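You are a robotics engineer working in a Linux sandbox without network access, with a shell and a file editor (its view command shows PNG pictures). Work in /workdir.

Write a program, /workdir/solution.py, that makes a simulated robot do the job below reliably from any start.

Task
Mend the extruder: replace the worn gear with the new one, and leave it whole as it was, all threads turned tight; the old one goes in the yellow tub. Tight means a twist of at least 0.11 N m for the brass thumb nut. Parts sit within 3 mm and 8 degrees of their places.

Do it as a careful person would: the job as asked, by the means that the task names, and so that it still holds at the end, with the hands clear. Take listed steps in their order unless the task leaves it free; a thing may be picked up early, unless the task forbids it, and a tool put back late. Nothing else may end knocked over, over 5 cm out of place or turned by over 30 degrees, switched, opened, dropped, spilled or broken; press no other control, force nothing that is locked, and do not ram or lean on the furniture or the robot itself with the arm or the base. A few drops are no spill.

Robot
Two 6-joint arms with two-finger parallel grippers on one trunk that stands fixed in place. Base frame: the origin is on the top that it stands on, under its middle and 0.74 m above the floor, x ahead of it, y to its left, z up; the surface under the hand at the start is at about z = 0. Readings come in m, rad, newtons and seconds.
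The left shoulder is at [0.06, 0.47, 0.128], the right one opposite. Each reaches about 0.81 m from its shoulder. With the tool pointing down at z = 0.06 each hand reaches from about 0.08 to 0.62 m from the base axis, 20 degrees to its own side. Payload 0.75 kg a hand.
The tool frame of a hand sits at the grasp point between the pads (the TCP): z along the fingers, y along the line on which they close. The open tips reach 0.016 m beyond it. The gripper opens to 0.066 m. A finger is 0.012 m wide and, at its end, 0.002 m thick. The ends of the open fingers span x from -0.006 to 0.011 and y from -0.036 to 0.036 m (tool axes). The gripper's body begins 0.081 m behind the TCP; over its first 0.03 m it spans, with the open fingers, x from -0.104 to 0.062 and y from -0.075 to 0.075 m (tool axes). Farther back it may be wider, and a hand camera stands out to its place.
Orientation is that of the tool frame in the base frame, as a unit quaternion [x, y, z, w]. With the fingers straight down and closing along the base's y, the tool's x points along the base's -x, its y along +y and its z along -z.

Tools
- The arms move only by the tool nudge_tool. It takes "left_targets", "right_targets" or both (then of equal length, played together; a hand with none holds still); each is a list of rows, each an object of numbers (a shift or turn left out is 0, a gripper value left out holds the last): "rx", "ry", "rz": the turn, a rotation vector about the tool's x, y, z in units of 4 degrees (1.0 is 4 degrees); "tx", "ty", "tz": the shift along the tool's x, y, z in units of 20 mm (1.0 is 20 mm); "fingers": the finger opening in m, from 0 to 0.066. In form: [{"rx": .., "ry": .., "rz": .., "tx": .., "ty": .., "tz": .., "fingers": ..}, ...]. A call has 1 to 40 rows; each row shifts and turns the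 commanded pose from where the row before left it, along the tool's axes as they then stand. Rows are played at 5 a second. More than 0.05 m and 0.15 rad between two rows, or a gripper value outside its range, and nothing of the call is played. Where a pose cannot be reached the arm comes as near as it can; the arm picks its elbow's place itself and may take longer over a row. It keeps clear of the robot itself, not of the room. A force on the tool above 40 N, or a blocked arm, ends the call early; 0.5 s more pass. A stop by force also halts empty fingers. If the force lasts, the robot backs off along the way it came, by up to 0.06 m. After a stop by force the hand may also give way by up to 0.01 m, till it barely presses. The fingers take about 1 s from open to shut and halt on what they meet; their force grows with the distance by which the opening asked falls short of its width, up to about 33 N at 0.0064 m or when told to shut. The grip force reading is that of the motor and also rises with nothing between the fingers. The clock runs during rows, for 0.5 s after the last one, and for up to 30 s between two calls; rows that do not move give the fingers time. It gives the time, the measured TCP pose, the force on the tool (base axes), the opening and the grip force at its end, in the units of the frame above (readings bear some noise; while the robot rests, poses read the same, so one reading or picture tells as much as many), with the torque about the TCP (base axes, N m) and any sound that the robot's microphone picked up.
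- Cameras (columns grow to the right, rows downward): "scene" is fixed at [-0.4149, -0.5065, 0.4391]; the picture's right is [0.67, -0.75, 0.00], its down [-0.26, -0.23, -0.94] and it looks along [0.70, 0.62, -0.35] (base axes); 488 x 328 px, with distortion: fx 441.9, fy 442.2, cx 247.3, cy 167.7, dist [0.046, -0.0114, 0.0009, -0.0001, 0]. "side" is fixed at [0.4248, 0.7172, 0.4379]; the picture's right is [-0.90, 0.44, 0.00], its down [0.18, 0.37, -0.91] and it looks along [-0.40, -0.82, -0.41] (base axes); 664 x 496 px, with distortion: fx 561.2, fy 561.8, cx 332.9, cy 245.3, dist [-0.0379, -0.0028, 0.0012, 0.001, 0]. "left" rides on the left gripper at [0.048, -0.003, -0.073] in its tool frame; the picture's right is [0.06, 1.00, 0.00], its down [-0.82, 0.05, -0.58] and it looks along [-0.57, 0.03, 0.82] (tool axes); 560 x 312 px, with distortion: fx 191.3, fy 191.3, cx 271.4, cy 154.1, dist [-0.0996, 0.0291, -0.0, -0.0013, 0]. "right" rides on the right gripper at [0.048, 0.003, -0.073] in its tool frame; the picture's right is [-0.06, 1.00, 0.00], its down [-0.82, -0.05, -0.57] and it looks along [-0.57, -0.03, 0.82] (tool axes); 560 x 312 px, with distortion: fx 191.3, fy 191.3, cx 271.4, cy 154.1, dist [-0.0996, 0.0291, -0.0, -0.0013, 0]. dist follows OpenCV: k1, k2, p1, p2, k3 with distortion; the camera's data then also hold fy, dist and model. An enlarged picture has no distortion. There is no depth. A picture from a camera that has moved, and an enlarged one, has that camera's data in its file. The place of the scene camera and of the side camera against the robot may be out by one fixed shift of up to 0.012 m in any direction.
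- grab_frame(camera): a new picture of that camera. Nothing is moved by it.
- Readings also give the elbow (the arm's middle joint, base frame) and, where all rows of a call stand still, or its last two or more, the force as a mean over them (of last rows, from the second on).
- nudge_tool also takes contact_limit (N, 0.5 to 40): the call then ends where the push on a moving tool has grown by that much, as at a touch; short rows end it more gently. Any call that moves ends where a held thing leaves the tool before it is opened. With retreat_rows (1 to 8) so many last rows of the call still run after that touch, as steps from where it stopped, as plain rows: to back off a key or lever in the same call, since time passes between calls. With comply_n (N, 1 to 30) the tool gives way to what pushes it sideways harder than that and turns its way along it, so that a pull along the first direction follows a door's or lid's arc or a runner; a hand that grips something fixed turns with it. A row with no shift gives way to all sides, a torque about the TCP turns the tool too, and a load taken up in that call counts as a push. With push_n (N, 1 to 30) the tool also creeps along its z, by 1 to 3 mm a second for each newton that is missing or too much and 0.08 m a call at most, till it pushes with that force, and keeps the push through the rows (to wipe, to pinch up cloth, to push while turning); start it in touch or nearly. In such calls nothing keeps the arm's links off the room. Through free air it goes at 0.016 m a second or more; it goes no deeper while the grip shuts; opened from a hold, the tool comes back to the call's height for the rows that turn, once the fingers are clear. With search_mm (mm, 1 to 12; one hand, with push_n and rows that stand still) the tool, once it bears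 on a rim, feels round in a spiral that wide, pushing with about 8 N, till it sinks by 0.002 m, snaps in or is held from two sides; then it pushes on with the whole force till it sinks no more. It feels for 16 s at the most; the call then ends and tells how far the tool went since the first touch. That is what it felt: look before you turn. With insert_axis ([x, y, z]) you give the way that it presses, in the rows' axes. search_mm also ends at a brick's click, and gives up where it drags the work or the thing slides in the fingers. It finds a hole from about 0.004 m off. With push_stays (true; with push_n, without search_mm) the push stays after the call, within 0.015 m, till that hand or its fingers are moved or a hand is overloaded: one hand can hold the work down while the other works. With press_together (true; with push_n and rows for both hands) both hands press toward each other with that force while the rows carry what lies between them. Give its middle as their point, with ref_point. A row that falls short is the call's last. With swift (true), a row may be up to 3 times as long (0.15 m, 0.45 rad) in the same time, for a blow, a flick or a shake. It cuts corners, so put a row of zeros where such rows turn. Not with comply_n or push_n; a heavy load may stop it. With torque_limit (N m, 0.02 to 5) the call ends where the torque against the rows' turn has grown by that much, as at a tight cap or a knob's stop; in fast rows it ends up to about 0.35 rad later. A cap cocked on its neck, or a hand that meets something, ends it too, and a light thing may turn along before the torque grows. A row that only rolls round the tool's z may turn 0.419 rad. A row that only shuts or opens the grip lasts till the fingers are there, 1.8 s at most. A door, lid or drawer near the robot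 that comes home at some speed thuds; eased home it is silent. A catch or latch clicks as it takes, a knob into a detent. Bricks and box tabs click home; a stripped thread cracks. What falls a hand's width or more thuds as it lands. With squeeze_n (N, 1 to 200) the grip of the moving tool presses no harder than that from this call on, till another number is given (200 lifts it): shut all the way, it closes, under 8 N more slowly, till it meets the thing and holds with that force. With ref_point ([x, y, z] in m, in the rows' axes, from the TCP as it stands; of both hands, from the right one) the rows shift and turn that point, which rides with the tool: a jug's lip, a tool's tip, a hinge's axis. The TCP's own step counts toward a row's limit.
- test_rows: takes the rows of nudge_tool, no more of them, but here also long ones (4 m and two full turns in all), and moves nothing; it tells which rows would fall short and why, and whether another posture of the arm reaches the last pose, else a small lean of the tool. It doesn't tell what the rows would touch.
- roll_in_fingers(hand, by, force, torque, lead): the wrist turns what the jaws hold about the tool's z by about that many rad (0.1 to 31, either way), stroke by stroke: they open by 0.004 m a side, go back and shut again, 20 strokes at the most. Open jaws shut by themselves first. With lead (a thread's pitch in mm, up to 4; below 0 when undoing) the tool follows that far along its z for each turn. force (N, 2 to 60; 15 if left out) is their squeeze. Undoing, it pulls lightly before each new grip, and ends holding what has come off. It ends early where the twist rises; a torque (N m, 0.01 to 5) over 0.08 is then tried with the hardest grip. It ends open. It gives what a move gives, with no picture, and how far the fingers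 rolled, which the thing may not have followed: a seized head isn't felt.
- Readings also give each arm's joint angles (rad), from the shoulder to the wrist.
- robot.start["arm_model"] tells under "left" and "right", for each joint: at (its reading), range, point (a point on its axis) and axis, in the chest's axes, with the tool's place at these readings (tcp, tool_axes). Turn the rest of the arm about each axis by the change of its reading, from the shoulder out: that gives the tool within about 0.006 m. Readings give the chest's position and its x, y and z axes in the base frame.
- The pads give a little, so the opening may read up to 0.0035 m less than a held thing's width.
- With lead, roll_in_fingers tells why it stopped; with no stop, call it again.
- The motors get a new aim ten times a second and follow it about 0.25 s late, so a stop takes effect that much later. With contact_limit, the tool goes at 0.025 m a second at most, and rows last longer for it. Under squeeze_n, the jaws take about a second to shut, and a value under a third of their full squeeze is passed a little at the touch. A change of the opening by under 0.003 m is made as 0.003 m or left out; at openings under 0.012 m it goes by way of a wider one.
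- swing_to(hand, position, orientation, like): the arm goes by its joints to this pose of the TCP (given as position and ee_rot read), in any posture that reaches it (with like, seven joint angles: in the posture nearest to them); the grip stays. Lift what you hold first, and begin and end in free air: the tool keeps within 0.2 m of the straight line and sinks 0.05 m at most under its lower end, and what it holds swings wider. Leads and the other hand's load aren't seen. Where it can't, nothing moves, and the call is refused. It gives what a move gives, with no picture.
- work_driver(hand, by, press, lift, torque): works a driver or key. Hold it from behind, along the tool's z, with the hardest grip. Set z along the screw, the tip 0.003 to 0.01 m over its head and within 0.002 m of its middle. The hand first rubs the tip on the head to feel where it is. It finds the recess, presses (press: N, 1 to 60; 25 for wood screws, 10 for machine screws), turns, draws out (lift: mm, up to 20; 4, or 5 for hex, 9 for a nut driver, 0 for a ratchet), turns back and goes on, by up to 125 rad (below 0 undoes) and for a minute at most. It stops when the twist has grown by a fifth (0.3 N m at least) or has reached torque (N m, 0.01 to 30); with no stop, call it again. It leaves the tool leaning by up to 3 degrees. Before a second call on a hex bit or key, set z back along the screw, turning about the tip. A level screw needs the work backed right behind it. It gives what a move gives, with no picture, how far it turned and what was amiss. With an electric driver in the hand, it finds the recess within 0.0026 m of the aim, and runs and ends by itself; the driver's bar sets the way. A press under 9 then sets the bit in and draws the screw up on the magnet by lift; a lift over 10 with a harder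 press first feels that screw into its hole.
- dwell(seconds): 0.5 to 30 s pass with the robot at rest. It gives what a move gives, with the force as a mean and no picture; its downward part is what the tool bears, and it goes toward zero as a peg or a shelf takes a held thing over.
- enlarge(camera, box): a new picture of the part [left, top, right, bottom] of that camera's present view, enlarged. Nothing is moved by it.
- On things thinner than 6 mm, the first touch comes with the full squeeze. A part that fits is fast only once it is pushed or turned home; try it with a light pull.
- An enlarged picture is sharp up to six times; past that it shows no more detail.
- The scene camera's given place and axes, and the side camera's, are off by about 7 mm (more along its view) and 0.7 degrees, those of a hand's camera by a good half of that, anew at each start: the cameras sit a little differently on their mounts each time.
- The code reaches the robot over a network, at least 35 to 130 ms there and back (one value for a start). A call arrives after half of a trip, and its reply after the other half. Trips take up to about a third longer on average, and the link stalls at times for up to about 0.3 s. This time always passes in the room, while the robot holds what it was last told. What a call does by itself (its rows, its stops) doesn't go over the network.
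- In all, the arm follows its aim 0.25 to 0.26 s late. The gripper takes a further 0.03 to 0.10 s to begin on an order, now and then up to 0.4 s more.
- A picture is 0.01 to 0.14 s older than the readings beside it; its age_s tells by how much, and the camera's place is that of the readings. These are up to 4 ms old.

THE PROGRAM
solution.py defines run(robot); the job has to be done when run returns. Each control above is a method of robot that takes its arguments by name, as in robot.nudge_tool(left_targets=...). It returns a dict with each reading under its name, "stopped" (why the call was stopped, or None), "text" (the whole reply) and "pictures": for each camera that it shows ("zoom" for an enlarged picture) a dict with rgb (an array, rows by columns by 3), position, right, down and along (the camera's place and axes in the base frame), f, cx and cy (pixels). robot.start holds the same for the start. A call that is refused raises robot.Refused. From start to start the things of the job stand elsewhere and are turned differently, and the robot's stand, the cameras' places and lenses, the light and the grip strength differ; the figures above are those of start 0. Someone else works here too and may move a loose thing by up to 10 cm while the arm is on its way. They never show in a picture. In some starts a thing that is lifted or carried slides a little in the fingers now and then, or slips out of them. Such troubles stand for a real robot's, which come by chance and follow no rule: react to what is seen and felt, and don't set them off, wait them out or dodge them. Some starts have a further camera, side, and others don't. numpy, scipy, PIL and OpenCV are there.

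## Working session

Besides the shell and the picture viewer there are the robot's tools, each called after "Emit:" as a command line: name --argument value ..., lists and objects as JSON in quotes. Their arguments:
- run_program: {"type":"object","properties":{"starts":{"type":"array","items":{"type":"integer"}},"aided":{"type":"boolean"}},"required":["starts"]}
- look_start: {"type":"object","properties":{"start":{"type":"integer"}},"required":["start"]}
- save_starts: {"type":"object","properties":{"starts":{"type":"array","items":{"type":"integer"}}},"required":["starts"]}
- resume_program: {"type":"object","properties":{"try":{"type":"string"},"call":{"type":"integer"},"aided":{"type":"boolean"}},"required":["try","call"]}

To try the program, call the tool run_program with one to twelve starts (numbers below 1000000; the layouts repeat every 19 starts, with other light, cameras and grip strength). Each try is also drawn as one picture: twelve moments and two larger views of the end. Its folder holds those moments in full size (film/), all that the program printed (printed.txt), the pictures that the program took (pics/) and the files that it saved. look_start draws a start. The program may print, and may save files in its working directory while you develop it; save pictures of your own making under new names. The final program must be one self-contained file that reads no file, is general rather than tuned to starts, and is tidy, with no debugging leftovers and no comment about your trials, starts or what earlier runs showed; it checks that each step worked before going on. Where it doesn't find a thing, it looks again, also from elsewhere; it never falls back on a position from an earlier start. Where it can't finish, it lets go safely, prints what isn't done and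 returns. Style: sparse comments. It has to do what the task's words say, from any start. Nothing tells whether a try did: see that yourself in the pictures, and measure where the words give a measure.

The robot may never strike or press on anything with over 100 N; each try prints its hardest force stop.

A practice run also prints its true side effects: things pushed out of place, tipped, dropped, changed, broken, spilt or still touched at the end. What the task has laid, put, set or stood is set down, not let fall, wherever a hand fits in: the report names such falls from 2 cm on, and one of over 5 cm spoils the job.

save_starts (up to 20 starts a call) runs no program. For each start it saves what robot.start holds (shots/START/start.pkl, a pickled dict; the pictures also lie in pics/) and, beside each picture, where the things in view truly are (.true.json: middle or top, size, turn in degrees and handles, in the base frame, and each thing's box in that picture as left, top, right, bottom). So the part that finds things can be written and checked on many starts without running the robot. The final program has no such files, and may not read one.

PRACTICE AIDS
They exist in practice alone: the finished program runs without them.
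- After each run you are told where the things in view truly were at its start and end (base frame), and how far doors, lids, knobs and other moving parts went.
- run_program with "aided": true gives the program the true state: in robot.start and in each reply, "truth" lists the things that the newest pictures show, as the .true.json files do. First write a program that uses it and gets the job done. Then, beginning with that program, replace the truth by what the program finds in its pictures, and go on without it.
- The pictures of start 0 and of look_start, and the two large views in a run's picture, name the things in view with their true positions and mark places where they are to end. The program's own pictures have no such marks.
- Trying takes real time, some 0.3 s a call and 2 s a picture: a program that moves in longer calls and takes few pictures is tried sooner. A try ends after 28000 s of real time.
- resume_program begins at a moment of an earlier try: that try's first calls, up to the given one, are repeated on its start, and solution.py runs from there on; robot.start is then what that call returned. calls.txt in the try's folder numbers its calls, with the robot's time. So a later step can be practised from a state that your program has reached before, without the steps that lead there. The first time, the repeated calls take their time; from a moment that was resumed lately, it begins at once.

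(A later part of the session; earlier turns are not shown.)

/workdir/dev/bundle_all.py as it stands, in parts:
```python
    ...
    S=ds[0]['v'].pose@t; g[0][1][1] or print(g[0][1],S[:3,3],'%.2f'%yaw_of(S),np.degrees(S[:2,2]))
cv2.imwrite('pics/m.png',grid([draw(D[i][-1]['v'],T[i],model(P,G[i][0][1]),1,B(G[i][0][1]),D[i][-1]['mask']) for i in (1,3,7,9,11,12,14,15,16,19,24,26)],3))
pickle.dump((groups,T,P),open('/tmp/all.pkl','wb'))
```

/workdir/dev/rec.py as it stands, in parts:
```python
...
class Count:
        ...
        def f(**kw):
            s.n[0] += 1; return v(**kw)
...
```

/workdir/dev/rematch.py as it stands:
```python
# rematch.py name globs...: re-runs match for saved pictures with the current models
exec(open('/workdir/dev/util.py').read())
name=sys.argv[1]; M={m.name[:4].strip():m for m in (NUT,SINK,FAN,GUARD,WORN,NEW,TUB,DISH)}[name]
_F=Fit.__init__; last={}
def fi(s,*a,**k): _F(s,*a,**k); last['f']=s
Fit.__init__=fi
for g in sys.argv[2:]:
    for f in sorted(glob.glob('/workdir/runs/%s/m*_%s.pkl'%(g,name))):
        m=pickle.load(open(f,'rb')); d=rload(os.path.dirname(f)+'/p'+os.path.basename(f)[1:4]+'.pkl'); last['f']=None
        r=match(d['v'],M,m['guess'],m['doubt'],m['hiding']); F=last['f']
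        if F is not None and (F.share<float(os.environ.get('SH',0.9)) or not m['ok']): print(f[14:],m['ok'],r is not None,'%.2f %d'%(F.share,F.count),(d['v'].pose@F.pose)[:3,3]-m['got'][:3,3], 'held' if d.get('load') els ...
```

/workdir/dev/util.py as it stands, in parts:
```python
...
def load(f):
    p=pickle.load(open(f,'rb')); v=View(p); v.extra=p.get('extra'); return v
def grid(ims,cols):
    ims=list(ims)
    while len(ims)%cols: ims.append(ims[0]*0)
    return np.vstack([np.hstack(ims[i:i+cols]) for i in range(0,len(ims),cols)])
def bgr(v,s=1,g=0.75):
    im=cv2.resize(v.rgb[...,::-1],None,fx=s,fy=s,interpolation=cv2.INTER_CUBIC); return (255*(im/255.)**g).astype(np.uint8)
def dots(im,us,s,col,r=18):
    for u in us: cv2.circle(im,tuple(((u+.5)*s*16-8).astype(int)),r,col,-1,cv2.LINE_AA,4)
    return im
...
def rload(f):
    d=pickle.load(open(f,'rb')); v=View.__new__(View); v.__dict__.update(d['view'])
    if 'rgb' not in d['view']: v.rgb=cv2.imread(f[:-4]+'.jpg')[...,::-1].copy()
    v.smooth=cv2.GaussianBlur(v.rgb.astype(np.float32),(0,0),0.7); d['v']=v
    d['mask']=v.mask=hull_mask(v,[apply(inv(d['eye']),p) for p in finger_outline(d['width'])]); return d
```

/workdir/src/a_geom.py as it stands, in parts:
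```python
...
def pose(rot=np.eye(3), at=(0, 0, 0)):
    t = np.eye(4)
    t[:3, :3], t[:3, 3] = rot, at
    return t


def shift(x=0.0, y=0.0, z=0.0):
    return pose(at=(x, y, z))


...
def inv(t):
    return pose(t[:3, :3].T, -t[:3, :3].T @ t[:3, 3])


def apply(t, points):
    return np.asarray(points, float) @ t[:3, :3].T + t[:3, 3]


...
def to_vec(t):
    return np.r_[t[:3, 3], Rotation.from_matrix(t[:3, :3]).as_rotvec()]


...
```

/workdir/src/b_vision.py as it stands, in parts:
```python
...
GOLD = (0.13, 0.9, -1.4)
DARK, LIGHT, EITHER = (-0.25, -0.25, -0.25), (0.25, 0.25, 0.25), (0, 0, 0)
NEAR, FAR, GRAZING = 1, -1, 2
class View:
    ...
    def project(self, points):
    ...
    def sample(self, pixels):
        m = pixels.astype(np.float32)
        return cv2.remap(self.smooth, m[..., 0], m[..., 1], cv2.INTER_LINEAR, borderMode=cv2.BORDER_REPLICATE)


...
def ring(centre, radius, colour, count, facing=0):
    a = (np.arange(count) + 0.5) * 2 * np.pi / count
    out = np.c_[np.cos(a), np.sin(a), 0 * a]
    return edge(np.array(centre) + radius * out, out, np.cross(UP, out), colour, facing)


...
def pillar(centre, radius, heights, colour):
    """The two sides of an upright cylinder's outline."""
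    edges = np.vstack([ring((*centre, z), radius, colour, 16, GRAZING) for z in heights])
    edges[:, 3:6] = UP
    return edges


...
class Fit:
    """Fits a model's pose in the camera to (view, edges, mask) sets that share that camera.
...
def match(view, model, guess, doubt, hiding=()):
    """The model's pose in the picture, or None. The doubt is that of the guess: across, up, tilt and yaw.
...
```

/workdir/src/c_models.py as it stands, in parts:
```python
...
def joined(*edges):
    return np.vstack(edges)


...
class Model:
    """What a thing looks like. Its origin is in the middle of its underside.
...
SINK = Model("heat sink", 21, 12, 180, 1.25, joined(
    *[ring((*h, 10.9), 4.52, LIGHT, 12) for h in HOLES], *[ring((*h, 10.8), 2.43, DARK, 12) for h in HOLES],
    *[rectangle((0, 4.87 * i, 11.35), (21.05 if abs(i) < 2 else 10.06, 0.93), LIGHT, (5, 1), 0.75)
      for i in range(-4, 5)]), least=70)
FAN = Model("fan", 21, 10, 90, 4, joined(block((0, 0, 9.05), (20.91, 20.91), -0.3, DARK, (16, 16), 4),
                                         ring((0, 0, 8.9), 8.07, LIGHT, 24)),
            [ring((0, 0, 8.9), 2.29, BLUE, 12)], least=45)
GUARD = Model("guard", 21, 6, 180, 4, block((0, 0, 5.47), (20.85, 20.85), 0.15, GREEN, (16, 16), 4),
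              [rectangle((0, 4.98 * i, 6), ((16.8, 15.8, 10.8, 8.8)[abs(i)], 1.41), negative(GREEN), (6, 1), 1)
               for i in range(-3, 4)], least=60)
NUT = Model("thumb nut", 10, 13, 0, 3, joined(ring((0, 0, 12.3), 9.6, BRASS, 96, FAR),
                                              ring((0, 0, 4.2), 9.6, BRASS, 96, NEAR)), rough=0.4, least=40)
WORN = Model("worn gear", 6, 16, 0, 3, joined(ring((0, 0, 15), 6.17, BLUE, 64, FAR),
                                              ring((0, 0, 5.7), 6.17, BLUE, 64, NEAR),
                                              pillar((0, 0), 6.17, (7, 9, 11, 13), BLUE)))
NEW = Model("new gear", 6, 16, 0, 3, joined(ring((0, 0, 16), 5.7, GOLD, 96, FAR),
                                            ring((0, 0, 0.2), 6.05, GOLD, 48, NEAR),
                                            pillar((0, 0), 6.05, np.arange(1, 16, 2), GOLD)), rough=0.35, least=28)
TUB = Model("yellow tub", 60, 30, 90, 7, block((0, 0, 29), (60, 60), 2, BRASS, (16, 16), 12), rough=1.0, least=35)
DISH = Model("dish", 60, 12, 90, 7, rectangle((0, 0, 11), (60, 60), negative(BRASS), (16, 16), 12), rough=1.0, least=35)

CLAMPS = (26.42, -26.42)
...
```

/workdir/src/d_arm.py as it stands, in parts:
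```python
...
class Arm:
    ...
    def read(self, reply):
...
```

```bash
cd /workdir && sed -n 1,69p dev/util.py | cut -c1-200 | head -75; for s in 021_start45 021_start54 019_start38 019_start40; do echo $s; grep -E 'grip . (thumb|new|worn).*y|set_down|put_on|p[0-9]+ (thumb|new|worn|heat|fan|guard)' runs/$s/printed.txt | grep -v grip | awk '/put_on|set_down/{print; n=1; next} n>0{print; n--}' | sed -E 's/\(.*\) d/d/' | cut -c11-120 | paste - - | tr -s ' ' | cut -c1-170; done
```

```text
import pickle,glob,os,sys
for _f in sorted(glob.glob('/workdir/src/*.py')):
    if os.path.basename(_f)[0] in os.environ.get('PARTS','abcdefghijklmnopqrstuvw'): exec(compile(open(_f).read(),_f,'exec'))
np.set_printoptions(precision=2,suppress=True,linewidth=200)
def load(f):
    p=pickle.load(open(f,'rb')); v=View(p); v.extra=p.get('extra'); return v
def grid(ims,cols):
    ims=list(ims)
    while len(ims)%cols: ims.append(ims[0]*0)
    return np.vstack([np.hstack(ims[i:i+cols]) for i in range(0,len(ims),cols)])
def bgr(v,s=1,g=0.75):
    im=cv2.resize(v.rgb[...,::-1],None,fx=s,fy=s,interpolation=cv2.INTER_CUBIC); return (255*(im/255.)**g).astype(np.uint8)
def dots(im,us,s,col,r=18):
    for u in us: cv2.circle(im,tuple(((u+.5)*s*16-8).astype(int)),r,col,-1,cv2.LINE_AA,4)
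    return im
def draw(v,t,E,s=1.5,boxes=(),mask=None,im=None,txt=None):
    im=bgr(v,s) if im is None else im
    E=E[visible(v,t,E,boxes,mask)]
    if len(E):
        n,tg,w=find_edges(v,t,E,3); u=v.project(apply(t,E[:,:3])); g=(w>0)&(np.abs(((tg-u)*n).sum(1))<1.5)
        dots(im,u[g],s,(255,255,0)); dots(im,u[~g],s,(0,0,255))
    if txt: cv2.putText(im,txt,(4,14),0,0.5,(0,255,255))
    return im
def ortho(v,T,z,half,res=0.1,c=(0,0),st=None):
    n=int(round(2*half/res)); x=-half+np.arange(n)*res; X,Y=np.meshgrid(x+c[0],-x+c[1]); m=v.project(apply(T,np.stack([X,Y,X*0+z],-1))).astype(np.float32)
    im=cv2.remap(v.rgb[...,::-1],m[...,0],m[...,1],cv2.INTER_CUBIC); im=(255*(im/255.)**0.65).astype(np.uint8)
    st=st or (5 if half>12 else 2)
    for g in range(-100,101,st):
        for ax in (0,1):
            i=int(round((g-c[0]+half)/res)) if ax==0 else int(round((half-g+c[1])/res))
            if 0<=i<len(x):
                sl=(slice(None,None,4),i) if ax==0 else (i,slice(None,None,4)); im[sl]=(255,255,0)
                cv2.putText(im,str(g),(i+1,10) if ax==0 else (0,i-2),0,0.35,(0,255,255))
    return im
def bundle(groups,Ts,model,par,free,boxes=(),rngs=(8,6,4,3,3),prior=None,T0=None,quiet=False,pprior=0.3):
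    """groups[i]: list of (view,arg,mask) sharing pose Ts[i]; model(par,arg)->edges"""
    par=dict(par); nv=len(groups); nf=len(free); T0=list(Ts) if T0 is None else T0; Ts=list(Ts)
    for rng in rngs:
        M=[]
        for i,g in enumerate(groups):
            for v,arg,mask in g:
                E=model(par,arg); ok=visible(v,Ts[i],E,boxes(arg) if callable(boxes) else boxes,mask)
                if ok.any(): M.append((i,v,arg,ok,*find_edges(v,Ts[i],E[ok],rng)))
        for it in range(4):
            H=np.eye(6*nv+nf)*1e-6; b=np.zeros(6*nv+nf); sc=max(rng/1.5*0.75**it,0.6); st=[]; cache={}
            for i,v,arg,ok,n,tg,w in M:
                key=repr(arg)
                if key not in cache: cache[key]=[model(par,arg)]+[model({**par,k:par[k]+1e-3},arg) for k in free]
                Es=cache[key]; u,Jm=pixel_jacobian(v,Ts[i],Es[0][ok,:3],n); r=((tg-u)*n).sum(1)
                Jm=np.c_[tuple([Jm]+[((v.project(apply(Ts[i],e[ok,:3]))-u)*n).sum(1)/1e-3 for e in Es[1:]])]
                ww=w/(1+(r/sc)**2)**2; ix=np.r_[6*i+np.arange(6),6*nv+np.arange(nf)].astype(int)
                H[np.ix_(ix,ix)]+=Jm.T@(Jm*ww[:,None]); b[ix]+=Jm.T@(ww*r)
                good=(w>0)&(np.abs(r)<1.5); st.append((good.mean(),np.sqrt(np.mean(r[good]**2)) if good.any() else 9))
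            if prior is not None:
                K=1/np.r_[prior[:3],np.radians(prior[3:])]**2
                for i in range(nv):
                    ix=6*i+np.arange(6); H[ix,ix]+=K; b[ix]-=K*to_vec(inv(T0[i])@Ts[i])
            ix=6*nv+np.arange(nf); H[ix,ix]+=pprior
            d=np.linalg.solve(H,b); Ts=[T@from_vec(d[6*i:6*i+6]) for i,T in enumerate(Ts)]
            for j,k in enumerate(free): par[k]+=d[6*nv+j]
    if not quiet:
        sd=np.sqrt(np.diag(np.linalg.inv(H))[6*nv:])*0.4
        print(', '.join('%s=%.2f(%.2f)'%(k,par[k],s) for k,s in zip(free,sd))); st=np.array(st); print('share mean %.2f min %.2f rms %.2f'%(st[:,0].mean(),st[:,0].min(),st[:,1].mean()))
    return Ts,par
def rload(f):
    d=pickle.load(open(f,'rb')); v=View.__new__(View); v.__dict__.update(d['view'])
    if 'rgb' not in d['view']: v.rgb=cv2.imread(f[:-4]+'.jpg')[...,::-1].copy()
    v.smooth=cv2.GaussianBlur(v.rgb.astype(np.float32),(0,0),0.7); d['v']=v
    d['mask']=v.mask=hull_mask(v,[apply(inv(d['eye']),p) for p in finger_outline(d['width'])]); return d
021_start45
set_down L (160.0 135.0 0.0 y-133.4 t0.0)	 p032 thumb nut ok sh 1.00 n 63 d [ 0.27 0.1 -0.17 0. -0. 0. ]
set_down L (100.0 120.0 0.0 y-23.5 t0.0)	 p043 thumb nut ok sh 1.00 n 65 d [ 0.28 0.13 0.13 0. -0. 0. ]
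set_down L (130.0 -60.0 0.0 y-52.5 t0.0)	 p047 guard ok sh 0.90 n 131 d [ 0.49 0. 0.24 -0.99 0.13 0.1 ]
set_down L (280.0 135.0 0.0 y-56.7 t0.0)	 p051 fan ok sh 1.00 n 82 d [-0.34 0.03 0.25 0.1 -0.25 -0.12]
set_down L (85.0 180.0 0.0 y-55.1 t0.0)	 p055 heat sink ok sh 0.73 n 134 d [ 0.73 -0.03 -0.12 -0.19 -0.21 0.01]
set_down R (248.0 -183.4 4.0 y57.1 t0.0)	 p059 worn gear ok sh 1.00 n 35 d [-0.27 -0.38 -0.56 -0.04 -0.03 -0. ]
put_on L new gear	 p065 new gear ok sh 0.98 n 42 d [-0.17 0.24 0.66 0.01 -0.03 0. ]
put_on L heat sink	 p072 heat sink ok sh 0.90 n 184 d [ 2.17 -3.62 -1.07 -0.44 -0.42 1.85]
put_on L heat sink	 p077 heat sink FAIL sh 0.46 n 85 d [ 1.38 1.16 -1.81 4.37 3.51 -0.76]
put_on L fan	 p084 fan ok sh 0.88 n 71 d [-0.12 0. -0.2 0.01 0.16 -0.02]
put_on L guard	 p091 guard ok sh 0.97 n 139 d [ 0.07 0.03 0. 0.61 0.32 -0.21]
put_on L thumb nut	 p098 thumb nut ok sh 1.00 n 68 d [-0.12 -0.08 0.09 0. 0. 0. ]
put_on L thumb nut	 p113 thumb nut ok sh 1.00 n 64 d [-0.21 -0.03 0.16 0. -0. 0. ]
021_start54
set_down L (145.0 -60.0 0.0 y-50.9 t0.0)	 p032 thumb nut ok sh 0.75 n 48 d [-0.06 -0.05 -0.34 -0. 0. 0. ]
set_down L (190.0 120.0 0.0 y-129.6 t0.0)	 p043 thumb nut ok sh 1.00 n 64 d [0.24 0.3 0.33 0. 0. 0. ]
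set_down L (235.0 120.0 0.0 y-3.4 t0.0)	 p048 guard FAIL sh 0.51 n 82 d [ 3.36 5.27 -5.46 0.56 0.68 4. ]
set_down L (235.0 120.0 0.0 y-3.4 t0.0)	 p080 guard ok sh 0.90 n 131 d [ 0.02 -0.02 -0.03 0.11 -0.14 -0.01]
set_down L (130.0 30.0 0.0 y-80.9 t0.0)	 p084 fan ok sh 1.00 n 83 d [-0.37 0.02 -2.7 -0.07 -0.39 -0.04]
set_down L (250.0 180.0 0.0 y-86.7 t0.0)	 p088 heat sink ok sh 0.79 n 146 d [-0.37 -0.01 0.04 -0.1 0.04 0.17]
set_down R (160.6 -177.8 4.0 y68.7 t0.0)	 p092 worn gear ok sh 1.00 n 34 d [-0.45 -0.42 1.27 -0.05 -0.01 0. ]
put_on L new gear	 p098 new gear ok sh 0.95 n 42 d [ 0.02 -0.07 -0.25 -0.01 -0. -0. ]
put_on L heat sink	 p109 heat sink ok sh 0.81 n 149 d [ 0.09 0.02 0.06 0.19 -0.04 -0.01]
put_on L fan	 p116 fan ok sh 0.95 n 78 d [-0.66 -0.19 -1.03 -0.69 0.95 0.46]
put_on L guard	 p123 guard ok sh 0.96 n 156 d [-0.72 1.85 -2.01 1.8 0.03 0.26]
put_on L guard	 p128 guard ok sh 1.00 n 144 d [ 0.08 0.05 0.06 -0.29 0.21 0.05]
put_on L thumb nut	 p135 thumb nut ok sh 1.00 n 68 d [-0.09 -0.12 0.06 0. 0. -0. ]
put_on L thumb nut	 p150 thumb nut ok sh 0.98 n 62 d [-0.01 -0.08 0.07 -0. -0. -0. ]
019_start38
set_down R (100.0 -150.0 0.0 y54.0 t0.0)	 p032 thumb nut ok sh 1.00 n 64 d [-0.34 0.43 -0.46 -0. 0. -0. ]
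set_down R (130.0 75.0 0.0 y113.3 t0.0)	 p043 thumb nut ok sh 1.00 n 65 d [-0.46 0.69 0.21 0. -0. 0. ]
set_down R (70.0 -210.0 0.0 y59.4 t0.0)	 p047 guard ok sh 0.88 n 126 d [ 0.42 -0.07 -0.1 -0.21 0.11 -0.07]
set_down R (70.0 -210.0 0.0 y59.4 t0.0)	 p053 guard ok sh 0.83 n 119 d [-0.05 0.02 0.06 -0.11 0.15 -0.07]
set_down R (70.0 -285.0 0.0 y89.2 t0.0)	 p057 fan ok sh 0.99 n 79 d [ 0.75 -0.06 0.02 0.25 -0.03 -0.28]
set_down R (190.0 -315.0 0.0 y79.6 t0.0)	 p061 heat sink ok sh 0.82 n 151 d [-0.06 -0.02 -0.43 -0.27 -0.58 -0.01]
set_down R (203.7 -203.6 4.0 y61.9 t0.0)	 p065 worn gear ok sh 1.00 n 34 d [ 0. -0.04 0.27 0. 0. 0. ]
put_on L new gear	 p071 new gear FAIL sh 0.67 n 29 d [-0.12 -0.06 0.32 0.02 -0. 0. ]
put_on R heat sink	 p078 heat sink ok sh 0.85 n 158 d [ 0.02 -0.07 -0.05 0.08 0.02 -0.06]
put_on R fan	 p085 fan ok sh 0.95 n 78 d [ 0.1 -0.04 -0.09 -0.37 -0.16 0.02]
put_on R guard	 p092 guard ok sh 0.99 n 142 d [-0.04 -0.05 -0.01 0.36 -0.69 0.09]
put_on R thumb nut	 p099 thumb nut ok sh 1.00 n 66 d [ 0.05 -0.11 0.05 0. 0. 0. ]
put_on R thumb nut	 p124 thumb nut ok sh 1.00 n 64 d [ 0.17 -0.12 0.38 0. 0. 0. ]
019_start40
set_down R (190.0 15.0 0.0 y104.1 t0.0)	 p032 thumb nut ok sh 1.00 n 64 d [-0.01 0.01 -0.03 -0. 0. 0. ]
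set_down R (250.0 30.0 0.0 y98.4 t0.0)	 p043 thumb nut ok sh 1.00 n 64 d [-0.22 -0.01 -0.13 -0. -0. 0. ]
set_down R (145.0 -180.0 0.0 y132.2 t0.0)	 p047 guard ok sh 1.00 n 144 d [ 0.06 -0.06 0.65 0.1 -0.2 0.23]
set_down R (130.0 -30.0 0.0 y79.8 t0.0)	 p051 fan ok sh 1.00 n 81 d [ 0.34 -0.04 0.7 0.2 -0.09 0.5 ]
set_down R (145.0 60.0 0.0 y109.9 t0.0)	 p055 heat sink ok sh 0.75 n 140 d [ 0.04 0.05 0.59 -0.1 0.54 0.06]
set_down R (229.7 -281.1 4.0 y47.4 t0.0)	 p059 worn gear ok sh 1.00 n 36 d [-0.18 -0.07 0.49 -0.05 -0.01 0. ]
 set_down L (115.0 -75.0 0.0 y-114.2 t0.0)	 p068 new gear ok sh 1.00 n 44 d [-0.11 -0.05 -0.14 -0.01 -0. 0. ]
put_on R new gear	 p074 new gear ok sh 1.00 n 43 d [ 0.03 0.11 -0.1 0. 0. 0. ]
put_on R heat sink	 p081 heat sink ok sh 0.80 n 148 d [ 0. 0. -0.05 -0.15 0.02 -0.07]
put_on R fan	 p088 fan FAIL sh 0.53 n 43 d [-2.28 0.89 -2.23 -0.56 1.3 -0.51]
put_on R guard	 p095 guard ok sh 0.99 n 144 d [-0.08 0.05 -0.05 0.02 -0.02 -0.02]
put_on R thumb nut	 p105 thumb nut ok sh 1.00 n 67 d [-0.02 -0.01 -0.11 0. 0. -0. ]
```

```bash
cd /workdir && nproc && cat > dev/h1.py <<'E'
exec(open('/workdir/dev/util.py').read())
from multiprocessing import Pool
cv2.setNumThreads(1)
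MS={m.name[:4].strip():m for m in (NUT,SINK,FAN,GUARD,WORN,NEW)}
_F=Fit.__init__; last={}
def fi(s,*a,**k): _F(s,*a,**k); last['f']=s
Fit.__init__=fi
def one(f):
    m=pickle.load(open(f,'rb')); name=os.path.basename(f)[5:-4]; M=MS[name]
    d=rload(os.path.dirname(f)+'/p'+os.path.basename(f)[1:4]+'.pkl')
    if not d.get('load'): return None
    out=[]
    for z in (0,-3,3,-6,6,9):
        last['f']=None
        match(d['v'],M,shift(z=z)@m['guess'],(5,2.5,4,1) if M.period else (5,2.5,0.3,0)); F=last['f']
        out.append((F.share,*to_vec(inv(d['tool'])@(d['v'].pose@F.pose))[:3]-(inv(d['tool'])@m['guess'])[:3,3]) if F else (0,0,0,0))
    return name,f,m['ok'],np.array(out)
if __name__=='__main__':
    fs=[f for g in ('021_*','019_*') for k in MS for f in sorted(glob.glob('/workdir/runs/%s/m*_%s.pkl'%(g,k)))]
    R=[r for r in Pool(4).map(one,fs) if r]
    pickle.dump(R,open('/tmp/h1.pkl','wb'))
    for k in MS:
        A=np.array([r[3] for r in R if r[0]==k and r[2]]); print(k,len(A))
        for j,z in enumerate((0,-3,3,-6,6,9)):
            dz=A[:,j,3]-A[:,0,3]; print('   z',z,'share %.2f'%A[:,j,0].mean(),'same %.2f'%(np.abs(dz)<0.7).mean(),'dz med %.1f'%np.median(dz),'wrong&ok %.2f'%((np.abs(dz)>1.2)&(A[:,j,0]>0.65)).mean(),'wrong&better %.2f'%((np.abs(dz)>1.2)&(A[:,j,0]>A[:,0,0])).mean())
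    for r in R:
        if not r[2]: print(r[1][14:],*['%.2f(%.1f %.1f %.1f)'%tuple(x) for x in r[3]])
E
time python3 dev/h1.py
```

```text
2
thum 113
   z 0 share 1.00 same 1.00 dz med 0.0 wrong&ok 0.00 wrong&better 0.00
   z -3 share 0.99 same 0.98 dz med 0.5 wrong&ok 0.00 wrong&better 0.00
   z 3 share 1.00 same 0.98 dz med -0.5 wrong&ok 0.00 wrong&better 0.00
   z -6 share 0.99 same 0.00 dz med 1.0 wrong&ok 0.06 wrong&better 0.00
   z 6 share 0.98 same 0.00 dz med -1.1 wrong&ok 0.20 wrong&better 0.00
   z 9 share 0.83 same 0.00 dz med -1.9 wrong&ok 0.68 wrong&better 0.00
heat 56
   z 0 share 0.81 same 1.00 dz med 0.0 wrong&ok 0.00 wrong&better 0.00
   z -3 share 0.71 same 0.96 dz med 0.0 wrong&ok 0.00 wrong&better 0.00
   z 3 share 0.79 same 0.98 dz med -0.0 wrong&ok 0.00 wrong&better 0.00
   z -6 share 0.53 same 0.61 dz med 0.3 wrong&ok 0.00 wrong&better 0.00
   z 6 share 0.67 same 0.77 dz med -0.1 wrong&ok 0.00 wrong&better 0.00
   z 9 share 0.47 same 0.27 dz med -5.2 wrong&ok 0.00 wrong&better 0.00
fan 56
   z 0 share 0.97 same 1.00 dz med 0.0 wrong&ok 0.00 wrong&better 0.00
   z -3 share 0.96 same 0.98 dz med 0.0 wrong&ok 0.00 wrong&better 0.00
   z 3 share 0.96 same 0.98 dz med -0.0 wrong&ok 0.02 wrong&better 0.00
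   z -6 share 0.66 same 0.27 dz med 4.8 wrong&ok 0.14 wrong&better 0.00
   z 6 share 0.85 same 0.71 dz med -0.0 wrong&ok 0.04 wrong&better 0.00
   z 9 share 0.38 same 0.00 dz med -8.4 wrong&ok 0.00 wrong&better 0.00
guar 67
   z 0 share 0.96 same 1.00 dz med 0.0 wrong&ok 0.00 wrong&better 0.00
   z -3 share 0.92 same 0.93 dz med 0.0 wrong&ok 0.00 wrong&better 0.00
   z 3 share 0.96 same 1.00 dz med -0.0 wrong&ok 0.00 wrong&better 0.00
   z -6 share 0.72 same 0.60 dz med 0.6 wrong&ok 0.04 wrong&better 0.00
   z 6 share 0.70 same 0.63 dz med -0.1 wrong&ok 0.00 wrong&better 0.00
   z 9 share 0.23 same 0.00 dz med -9.4 wrong&ok 0.00 wrong&better 0.00
worn 27
   z 0 share 1.00 same 1.00 dz med 0.0 wrong&ok 0.00 wrong&better 0.00
   z -3 share 1.00 same 1.00 dz med 0.0 wrong&ok 0.00 wrong&better 0.00
   z 3 share 0.98 same 0.89 dz med -0.0 wrong&ok 0.11 wrong&better 0.00
   z -6 share 0.98 same 0.96 dz med 0.1 wrong&ok 0.00 wrong&better 0.00
   z 6 share 0.87 same 0.19 dz med -9.6 wrong&ok 0.78 wrong&better 0.00
   z 9 share 0.83 same 0.00 dz med -10.2 wrong&ok 0.96 wrong&better 0.00
new 44
   z 0 share 0.99 same 1.00 dz med 0.0 wrong&ok 0.00 wrong&better 0.00
   z -3 share 0.98 same 0.02 dz med 0.9 wrong&ok 0.16 wrong&better 0.02
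   z 3 share 0.98 same 0.00 dz med -0.8 wrong&ok 0.05 wrong&better 0.00
   z -6 share 0.95 same 0.00 dz med 1.8 wrong&ok 1.00 wrong&better 0.02
   z 6 share 0.89 same 0.00 dz med -1.8 wrong&ok 0.84 wrong&better 0.05
   z 9 share 0.74 same 0.00 dz med -7.7 wrong&ok 0.55 wrong&better 0.00
021_start41/m080_heat.pkl 0.28(-1.9 2.3 -2.9) 0.33(-6.0 -1.1 4.4) 0.39(-0.7 1.8 -4.9) 0.34(-5.2 -0.3 5.9) 0.36(1.1 -2.7 -6.5) 0.42(1.7 2.5 -7.4)
021_start45/m077_heat.pkl 0.47(1.4 -1.1 1.8) 0.76(0.1 0.0 4.8) 0.48(2.2 -1.2 0.8) 0.76(0.1 0.0 4.8) 0.20(-3.3 -0.8 -5.5) 0.24(5.5 1.9 -9.4)
021_start52/m070_new.pkl 0.85(-2.6 0.1 2.8) 0.85(-3.3 0.1 4.3) 0.73(-1.9 0.2 1.2) 0.83(-3.8 0.0 5.6) 0.84(1.6 0.2 -4.3) 0.55(1.9 4.3 -9.4)
021_start53/m065_new.pkl 0.72(-2.5 -0.2 1.9) 0.83(-3.1 -0.3 3.4) 0.86(1.2 -0.4 -3.4) 0.79(-3.9 -0.2 5.2) 0.80(1.8 -0.4 -4.8) 0.46(-3.1 0.9 -8.8)
019_start40/m088_fan.pkl 0.52(2.2 0.9 2.3) 0.92(-0.1 -0.0 5.5) 0.30(2.4 -1.6 -3.2) 0.92(-0.1 -0.0 5.5) 0.31(2.9 3.2 -5.3) 0.26(3.8 4.2 -8.6)
019_start38/m071_new.pkl 0.95(0.1 -0.1 -0.5) 0.96(-4.8 0.3 6.9) 0.95(0.7 -0.1 -1.5) 0.98(-5.6 0.3 8.4) 0.95(1.3 -0.2 -2.5) 0.52(2.7 1.2 -7.6)
019_start44/m065_new.pkl 0.89(0.0 0.1 -0.1) 0.83(-4.9 0.1 6.9) 0.86(0.5 0.1 -1.0) 0.83(-5.6 -0.0 8.4) 0.82(1.0 0.2 -2.1) 0.67(-0.1 4.2 -9.6)
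019_start45/m065_new.pkl 1.00(0.1 -0.1 -0.3) 1.00(-0.3 -0.1 0.5) 0.98(0.5 -0.2 -1.1) 0.98(-4.8 -0.0 7.4) 0.47(-3.7 1.3 -6.1) 0.49(-1.9 1.4 -8.6)
real	0m26.998s
user	0m51.028s
sys	0m0.698s
```

```bash
cd /workdir && cat > dev/h2.py <<'E'
exec(open('/workdir/dev/util.py').read())
ims=[]
for f in sorted(glob.glob('/workdir/runs/021_*/m*_new.pkl')):
    m=pickle.load(open(f,'rb')); d=rload(os.path.dirname(f)+'/p'+os.path.basename(f)[1:4]+'.pkl')
    if not d.get('load'): continue
    v=d['v']; t=inv(v.pose)@(m['got'] if m['ok'] else m['guess']); c=v.project(apply(t,(0,0,9))).astype(int); r=int(13*v.f/t[2,3])
    im=cv2.getRectSubPix(bgr(v),(2*r,2*r),tuple(map(float,c))); s=220/(2*r); im=cv2.resize(im,(220,220),interpolation=cv2.INTER_CUBIC)
    for E in (ring((0,0,16),2.6,EITHER,16),ring((0,0,16),5.7,EITHER,24)):
        dots(im,v.project(apply(t,E[:,:3]))-c+r,s,(255,255,0),12)
    cv2.putText(im,f[19:],(2,12),0,0.4,(0,255,255)); ims.append(im)
cv2.imwrite('pics/m.png',grid(ims[:28],7))
E
python3 dev/h2.py
```

```text
(no output)
```

View /workdir/pics/m.png

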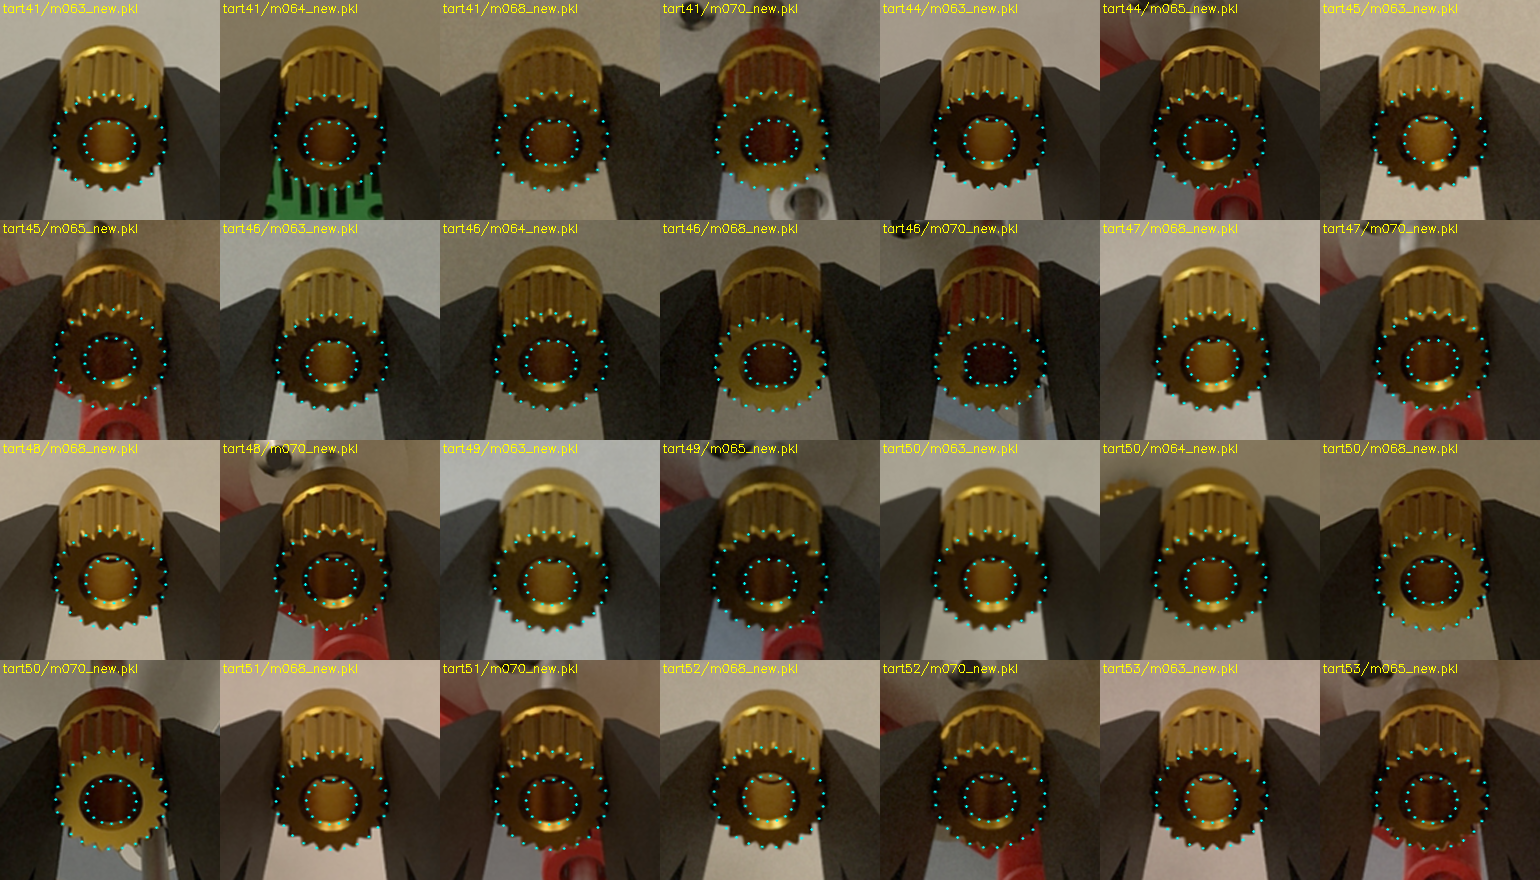

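```bash
cd /workdir && cat > dev/h2.py <<'E'
exec(open('/workdir/dev/util.py').read())
A=[];B=[];zs=np.arange(-1.5,9,0.25); rs=np.arange(1.5,4.6,0.15)
for f in sorted(glob.glob('/workdir/runs/021_*/m*_new.pkl')):
    m=pickle.load(open(f,'rb')); d=rload(os.path.dirname(f)+'/p'+os.path.basename(f)[1:4]+'.pkl')
    if not m['ok']: continue
    v=d['v']; t=inv(v.pose)@m['got']; e=inv(t)[:3,3]; a0=np.arctan2(e[1],e[0]); dist=t[2,3]
    a=a0+np.radians(np.arange(-40,41,4))
    P=np.stack(np.broadcast_arrays(6.05*np.cos(a)[None],6.05*np.sin(a)[None],zs[:,None]),-1); s=v.sample(v.project(apply(t,P)))[...,1].mean(1); A.append((bool(d.get('load')),dist,s/s.max()))
    P=np.stack(np.broadcast_arrays(-rs[:,None]*np.cos(a)[None],-rs[:,None]*np.sin(a)[None],16),-1); s=v.sample(v.project(apply(t,P)))[...,1].mean(1); B.append(s/s.max())
for k in (True,False):
    X=np.array([a[2] for a in A if a[0]==k]); print(k,len(X)); print(np.c_[zs,X.mean(0),X.std(0)][14:32].T)
    X=np.array([b for a,b in zip(A,B) if a[0]==k]); print(np.c_[rs,X.mean(0),X.std(0)].T)
E
python3 dev/h2.py
```

```text
True 28
[[2.   2.25 2.5  2.75 3.   3.25 3.5  3.75 4.   4.25 4.5  4.75 5.   5.25 5.5  5.75 6.   6.25]
 [0.44 0.44 0.44 0.44 0.44 0.44 0.44 0.44 0.44 0.44 0.45 0.46 0.51 0.6  0.71 0.79 0.83 0.81]
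 [0.13 0.13 0.13 0.13 0.13 0.13 0.13 0.13 0.13 0.12 0.12 0.12 0.11 0.11 0.11 0.13 0.14 0.13]]
[[1.5  1.65 1.8  1.95 2.1  2.25 2.4  2.55 2.7  2.85 3.   3.15 3.3  3.45 3.6  3.75 3.9  4.05 4.2  4.35 4.5 ]
 [0.3  0.29 0.28 0.27 0.27 0.31 0.46 0.7  0.85 0.89 0.9  0.91 0.88 0.74 0.56 0.45 0.41 0.4  0.4  0.4  0.4 ]
 [0.18 0.18 0.17 0.16 0.15 0.14 0.17 0.2  0.21 0.2  0.19 0.17 0.15 0.15 0.22 0.27 0.28 0.29 0.29 0.29 0.29]]
False 44
[[2.   2.25 2.5  2.75 3.   3.25 3.5  3.75 4.   4.25 4.5  4.75 5.   5.25 5.5  5.75 6.   6.25]
 [0.68 0.68 0.69 0.69 0.7  0.7  0.71 0.71 0.72 0.72 0.72 0.73 0.74 0.76 0.79 0.82 0.85 0.86]
 [0.17 0.17 0.17 0.18 0.18 0.18 0.18 0.18 0.18 0.18 0.17 0.17 0.17 0.17 0.17 0.17 0.17 0.17]]
[[1.5  1.65 1.8  1.95 2.1  2.25 2.4  2.55 2.7  2.85 3.   3.15 3.3  3.45 3.6  3.75 3.9  4.05 4.2  4.35 4.5 ]
 [0.21 0.2  0.21 0.22 0.25 0.31 0.46 0.68 0.86 0.95 0.96 0.94 0.85 0.7  0.56 0.48 0.44 0.43 0.43 0.43 0.43]
 [0.12 0.11 0.11 0.13 0.16 0.19 0.18 0.14 0.1  0.07 0.09 0.13 0.15 0.18 0.21 0.22 0.22 0.22 0.22 0.22 0.22]]
```

```bash
cd /workdir && python3 - <<'E'
p='src/c_models.py'; s=open(p).read()
old=s[s.index('NEW = Model'):s.index('TUB = Model')]
new='''NEW = Model("new gear", 6, 16, 0, 3, joined(ring((0, 0, 16), 5.7, GOLD, 96, FAR),
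                                            ring((0, 0, 0.2), 6.05, GOLD, 48, NEAR),
                                            ring((0, 0, 5.4), 6.05, LIGHT, 32, NEAR),
                                            ring((0, 0, 15.55), 2.8, DARK, 32, FAR),
                                            pillar((0, 0), 6.05, np.arange(1, 16, 2), GOLD)), rough=0.3, least=40)
'''
open(p,'w').write(s.replace(old,new))
E
sed -i 's/for k in MS for f/for k in (sys.argv[1:] or MS) for f/; s/^    for k in MS:/    for k in sys.argv[1:] or MS:/' dev/h1.py; python3 dev/h1.py new; SH=0.93 python3 dev/rematch.py new '021_*' '019_*'
```

```text
new 44
   z 0 share 0.84 same 1.00 dz med 0.0 wrong&ok 0.00 wrong&better 0.00
   z -3 share 0.83 same 0.80 dz med 0.6 wrong&ok 0.00 wrong&better 0.00
   z 3 share 0.84 same 0.59 dz med -0.7 wrong&ok 0.02 wrong&better 0.02
   z -6 share 0.79 same 0.02 dz med 1.4 wrong&ok 0.75 wrong&better 0.09
   z 6 share 0.75 same 0.00 dz med -1.5 wrong&ok 0.73 wrong&better 0.48
   z 9 share 0.61 same 0.00 dz med -8.1 wrong&ok 0.43 wrong&better 0.18
021_start52/m070_new.pkl 0.75(0.5 -0.1 -1.5) 0.65(-3.4 -0.3 4.9) 0.87(0.9 -0.1 -2.5) 0.63(-4.1 -0.4 6.4) 0.84(1.4 -0.0 -3.6) 0.74(1.8 -0.0 -4.6)
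021_start53/m065_new.pkl 0.85(0.9 -0.2 -2.6) 0.77(-3.2 -0.1 4.1) 0.85(1.3 -0.2 -3.5) 0.77(-4.2 0.3 6.4) 0.85(1.7 -0.3 -4.5) 0.37(-3.2 1.2 -8.6)
019_start38/m071_new.pkl 0.87(0.3 -0.1 -0.7) 0.86(-0.1 -0.1 0.0) 0.86(0.6 -0.1 -1.4) 0.74(-5.5 0.3 8.4) 0.88(1.0 -0.2 -2.1) 0.65(5.8 -0.6 -9.7)
019_start44/m065_new.pkl 0.86(0.0 -0.0 -0.0) 0.89(-0.5 -0.1 1.0) 0.83(0.4 -0.0 -0.9) 0.84(-0.8 -0.1 1.7) 0.83(0.8 0.1 -1.6) 0.75(1.2 0.1 -2.6)
019_start45/m065_new.pkl 0.94(0.2 -0.2 -0.4) 0.93(-0.1 -0.2 0.1) 0.91(0.5 -0.3 -1.0) 0.84(-4.8 -0.2 7.6) 0.43(-3.9 1.2 -5.9) 0.59(-3.5 3.7 -9.1)
021_start41/m061_new.pkl True True 0.91 110 [ 0.04 -0.08 -0.28] 
021_start41/m062_new.pkl True True 0.92 112 [ 0.05 -0.04 -0.18] 
021_start41/m063_new.pkl True True 0.83 60 [-0.    0.03  0.07] held
021_start41/m064_new.pkl True False 0.48 41 [-0.12 -6.25 -0.95] held
021_start41/m068_new.pkl True True 0.86 61 [-0.06 -0.07  0.26] held
021_start41/m070_new.pkl True True 0.86 61 [ 0.08 -0.08  0.25] held
021_start41/m072_new.pkl True True 0.87 104 [-0.29  0.22 -0.69] 
021_start44/m061_new.pkl True True 0.89 107 [ 0.01 -0.03 -0.15] 
021_start44/m063_new.pkl True True 0.85 60 [0.1  0.06 0.08] held
021_start44/m065_new.pkl True True 0.83 58 [-0.05  0.04  0.11] held
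021_start44/m067_new.pkl False True 0.79 94 [ 1.03 -2.09  0.34] 
021_start45/m061_new.pkl True True 0.88 107 [ 0.12 -0.25 -0.74] 
021_start45/m062_new.pkl True True 0.93 111 [ 0.01 -0.05 -0.17] 
021_start45/m063_new.pkl True True 0.77 54 [ 0.02 -0.02  0.03] held
021_start45/m065_new.pkl True True 0.93 63 [-0.14  0.02  0.23] held
021_start45/m067_new.pkl True True 0.85 101 [-0.61  0.63  1.46] 
021_start46/m061_new.pkl True True 0.88 107 [ 0.02 -0.1  -0.34] 
021_start46/m062_new.pkl True True 0.92 113 [ 0.03 -0.06 -0.19] 
021_start46/m063_new.pkl True True 0.82 61 [0.02 0.03 0.11] held
021_start46/m064_new.pkl True True 0.91 67 [0.02 0.01 0.  ] held
021_start46/m068_new.pkl True True 0.85 62 [-0.04 -0.06  0.02] held
021_start46/m070_new.pkl True True 0.92 66 [-0.07 -0.04  0.14] held
021_start46/m072_new.pkl True True 0.83 101 [ 0.05  0.16 -0.36] 
021_start47/m066_new.pkl True True 0.90 111 [-0.03  0.01  0.07] 
021_start47/m067_new.pkl True True 0.88 107 [ 0.03 -0.03 -0.17] 
021_start47/m068_new.pkl True True 0.81 55 [-0.08  0.02  0.15] held
021_start47/m070_new.pkl True True 0.88 60 [-0.04  0.1   0.21] held
021_start47/m072_new.pkl True True 0.84 102 [-0.02  0.11 -0.  ] 
021_start48/m066_new.pkl True True 0.91 111 [ 0.04 -0.03 -0.11] 
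021_start48/m067_new.pkl True True 0.93 113 [ 0.08 -0.04 -0.32] 
021_start48/m068_new.pkl True True 0.84 61 [ 0.02 -0.02 -0.05] held
021_start48/m070_new.pkl True True 0.86 63 [-0.    0.13 -0.03] held
021_start48/m072_new.pkl True True 0.86 103 [ 0.21 -0.31 -0.79] 
021_start49/m061_new.pkl True True 0.90 110 [ 0.06 -0.02 -0.26] 
021_start49/m062_new.pkl True True 0.93 113 [-0.02  0.03  0.03] 
021_start49/m063_new.pkl True True 0.85 60 [-0.05  0.04  0.18] held
021_start49/m065_new.pkl True True 0.86 60 [-0.02  0.11  0.15] held
021_start49/m067_new.pkl True True 0.88 105 [0.14 1.81 2.9 ] 
021_start50/m061_new.pkl True True 0.89 109 [-0.04  0.02  0.26] 
021_start50/m062_new.pkl True True 0.89 109 [ 0.02 -0.03 -0.11] 
021_start50/m063_new.pkl True True 0.81 57 [ 0.   -0.04  0.01] held
021_start50/m064_new.pkl True True 0.84 59 [-0.03  0.05  0.17] held
021_start50/m068_new.pkl True True 0.81 55 [0.   0.01 0.08] held
021_start50/m070_new.pkl True True 0.83 57 [ 0.05 -0.02  0.16] held
021_start50/m072_new.pkl True True 0.86 105 [-0.23  0.32 -0.74] 
021_start51/m066_new.pkl True True 0.92 110 [ 0.01 -0.07 -0.26] 
021_start51/m067_new.pkl True True 0.89 109 [ 0.05 -0.04 -0.21] 
021_start51/m068_new.pkl True True 0.83 57 [ 0.04  0.01 -0.03] held
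021_start51/m070_new.pkl True True 0.88 61 [-0.02  0.03  0.03] held
021_start51/m072_new.pkl True True 0.88 107 [ 0.05 -0.09 -0.28] 
021_start52/m066_new.pkl True True 0.89 108 [ 0.03 -0.03 -0.1 ] 
021_start52/m067_new.pkl True True 0.89 108 [-0.    0.03 -0.03] 
021_start52/m068_new.pkl True True 0.81 56 [-0.03  0.07  0.21] held
021_start52/m070_new.pkl False True 0.79 55 [0.29 2.28 2.36] held
021_start52/m072_new.pkl True True 0.90 109 [0.4  1.44 2.32] 
021_start53/m061_new.pkl True True 0.91 108 [ 0.03 -0.02 -0.09] 
021_start53/m062_new.pkl True True 0.88 107 [ 0.05 -0.05 -0.21] 
021_start53/m063_new.pkl True True 0.78 54 [0.02 0.02 0.01] held
021_start53/m065_new.pkl False True 0.83 57 [0.66 2.31 1.95] held
021_start53/m067_new.pkl True True 0.92 109 [0.41 1.35 2.34] 
021_start54/m094_new.pkl True True 0.91 111 [ 0.06 -0.05 -0.27] 
021_start54/m095_new.pkl True True 0.89 108 [ 0.09 -0.06 -0.37] 
021_start54/m096_new.pkl True True 0.84 59 [ 0.05  0.02 -0.05] held
021_start54/m098_new.pkl True True 0.93 66 [-0.06 -0.03  0.02] held
021_start54/m100_new.pkl True True 0.88 105 [-0.08  0.08  0.1 ] 
019_start38/m067_new.pkl True True 0.89 108 [ 0.08 -0.08 -0.26] 
019_start38/m068_new.pkl True True 0.92 111 [ 0.09 -0.06 -0.27] 
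019_start38/m069_new.pkl True True 0.84 57 [ 0.04 -0.03 -0.04] held
019_start38/m071_new.pkl False True 0.87 58 [-0.1   0.04  0.2 ] held
019_start38/m073_new.pkl True True 0.89 108 [ 0.34  0.11 -1.42] 
019_start39/m061_new.pkl True True 0.89 109 [ 0.2  -0.11 -0.68] 
019_start39/m062_new.pkl True True 0.90 110 [ 0.05 -0.04 -0.18] 
019_start39/m063_new.pkl True True 0.81 56 [ 0.03 -0.01 -0.03] held
019_start39/m064_new.pkl True True 0.83 57 [-0.01 -0.03  0.02] held
019_start39/m068_new.pkl True True 0.83 60 [-0.04 -0.01  0.02] held
019_start39/m070_new.pkl True True 0.85 61 [ 0.03 -0.04  0.11] held
019_start39/m072_new.pkl True True 0.91 109 [-0.12  0.04 -0.36] 
019_start40/m061_new.pkl True True 0.91 110 [ 0.02 -0.05 -0.14] 
019_start40/m062_new.pkl False False 0.00 0 [-5.92 -4.23  0.  ] 
019_start40/m065_new.pkl True True 0.90 108 [ 0.04 -0.1  -0.29] 
019_start40/m066_new.pkl True True 0.91 109 [ 0.07 -0.09 -0.24] 
019_start40/m067_new.pkl True True 0.83 59 [-0.02 -0.01  0.05] held
019_start40/m068_new.pkl True True 0.87 60 [0.1  0.04 0.28] held
019_start40/m070_new.pkl True True 0.92 112 [ 0.13  0.11 -0.55] 
019_start40/m072_new.pkl True True 0.82 56 [-0.08 -0.06  0.34] held
019_start40/m074_new.pkl True True 0.86 59 [ 0.05 -0.05  0.14] held
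019_start40/m076_new.pkl True True 0.89 109 [ 0.03  0.1  -0.37] 
019_start41/m061_new.pkl True True 0.89 109 [ 0.07 -0.08 -0.24] 
019_start41/m062_new.pkl True True 0.93 113 [ 0.06 -0.06 -0.18] 
019_start41/m063_new.pkl True True 0.84 59 [ 0.   -0.01  0.03] held
019_start41/m064_new.pkl True True 0.90 63 [ 0.21 -0.01  0.15] held
019_start41/m068_new.pkl True True 0.83 58 [-0.02 -0.06  0.21] held
019_start41/m070_new.pkl True True 0.84 58 [0.1  0.02 0.17] held
019_start41/m072_new.pkl True True 0.88 107 [-0.22  0.15 -0.58] 
019_start44/m061_new.pkl True True 0.89 109 [ 0.02 -0.09 -0.2 ] 
019_start44/m063_new.pkl True True 0.84 58 [ 0.07 -0.01 -0.07] held
019_start44/m065_new.pkl False True 0.86 59 [-0.12 -0.09 -0.2 ] held
019_start44/m067_new.pkl True True 0.87 103 [-0.66  1.76  2.23] 
019_start45/m061_new.pkl True True 0.85 102 [ 0.04 -0.04 -0.08] 
019_start45/m062_new.pkl True True 0.91 111 [ 0.02 -0.05 -0.11] 
019_start45/m063_new.pkl True True 0.76 54 [-0.04 -0.04  0.11] held
019_start45/m065_new.pkl False True 0.94 65 [-0.11  0.01  0.24] held
019_start45/m067_new.pkl False False 0.60 73 [-1.05  1.03  2.56] 
019_start46/m061_new.pkl True True 0.89 108 [ 0.03 -0.07 -0.11] 
019_start46/m062_new.pkl True True 0.91 111 [ 0.04 -0.08 -0.22] 
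019_start46/m063_new.pkl True True 0.83 59 [0.02 0.   0.07] held
```

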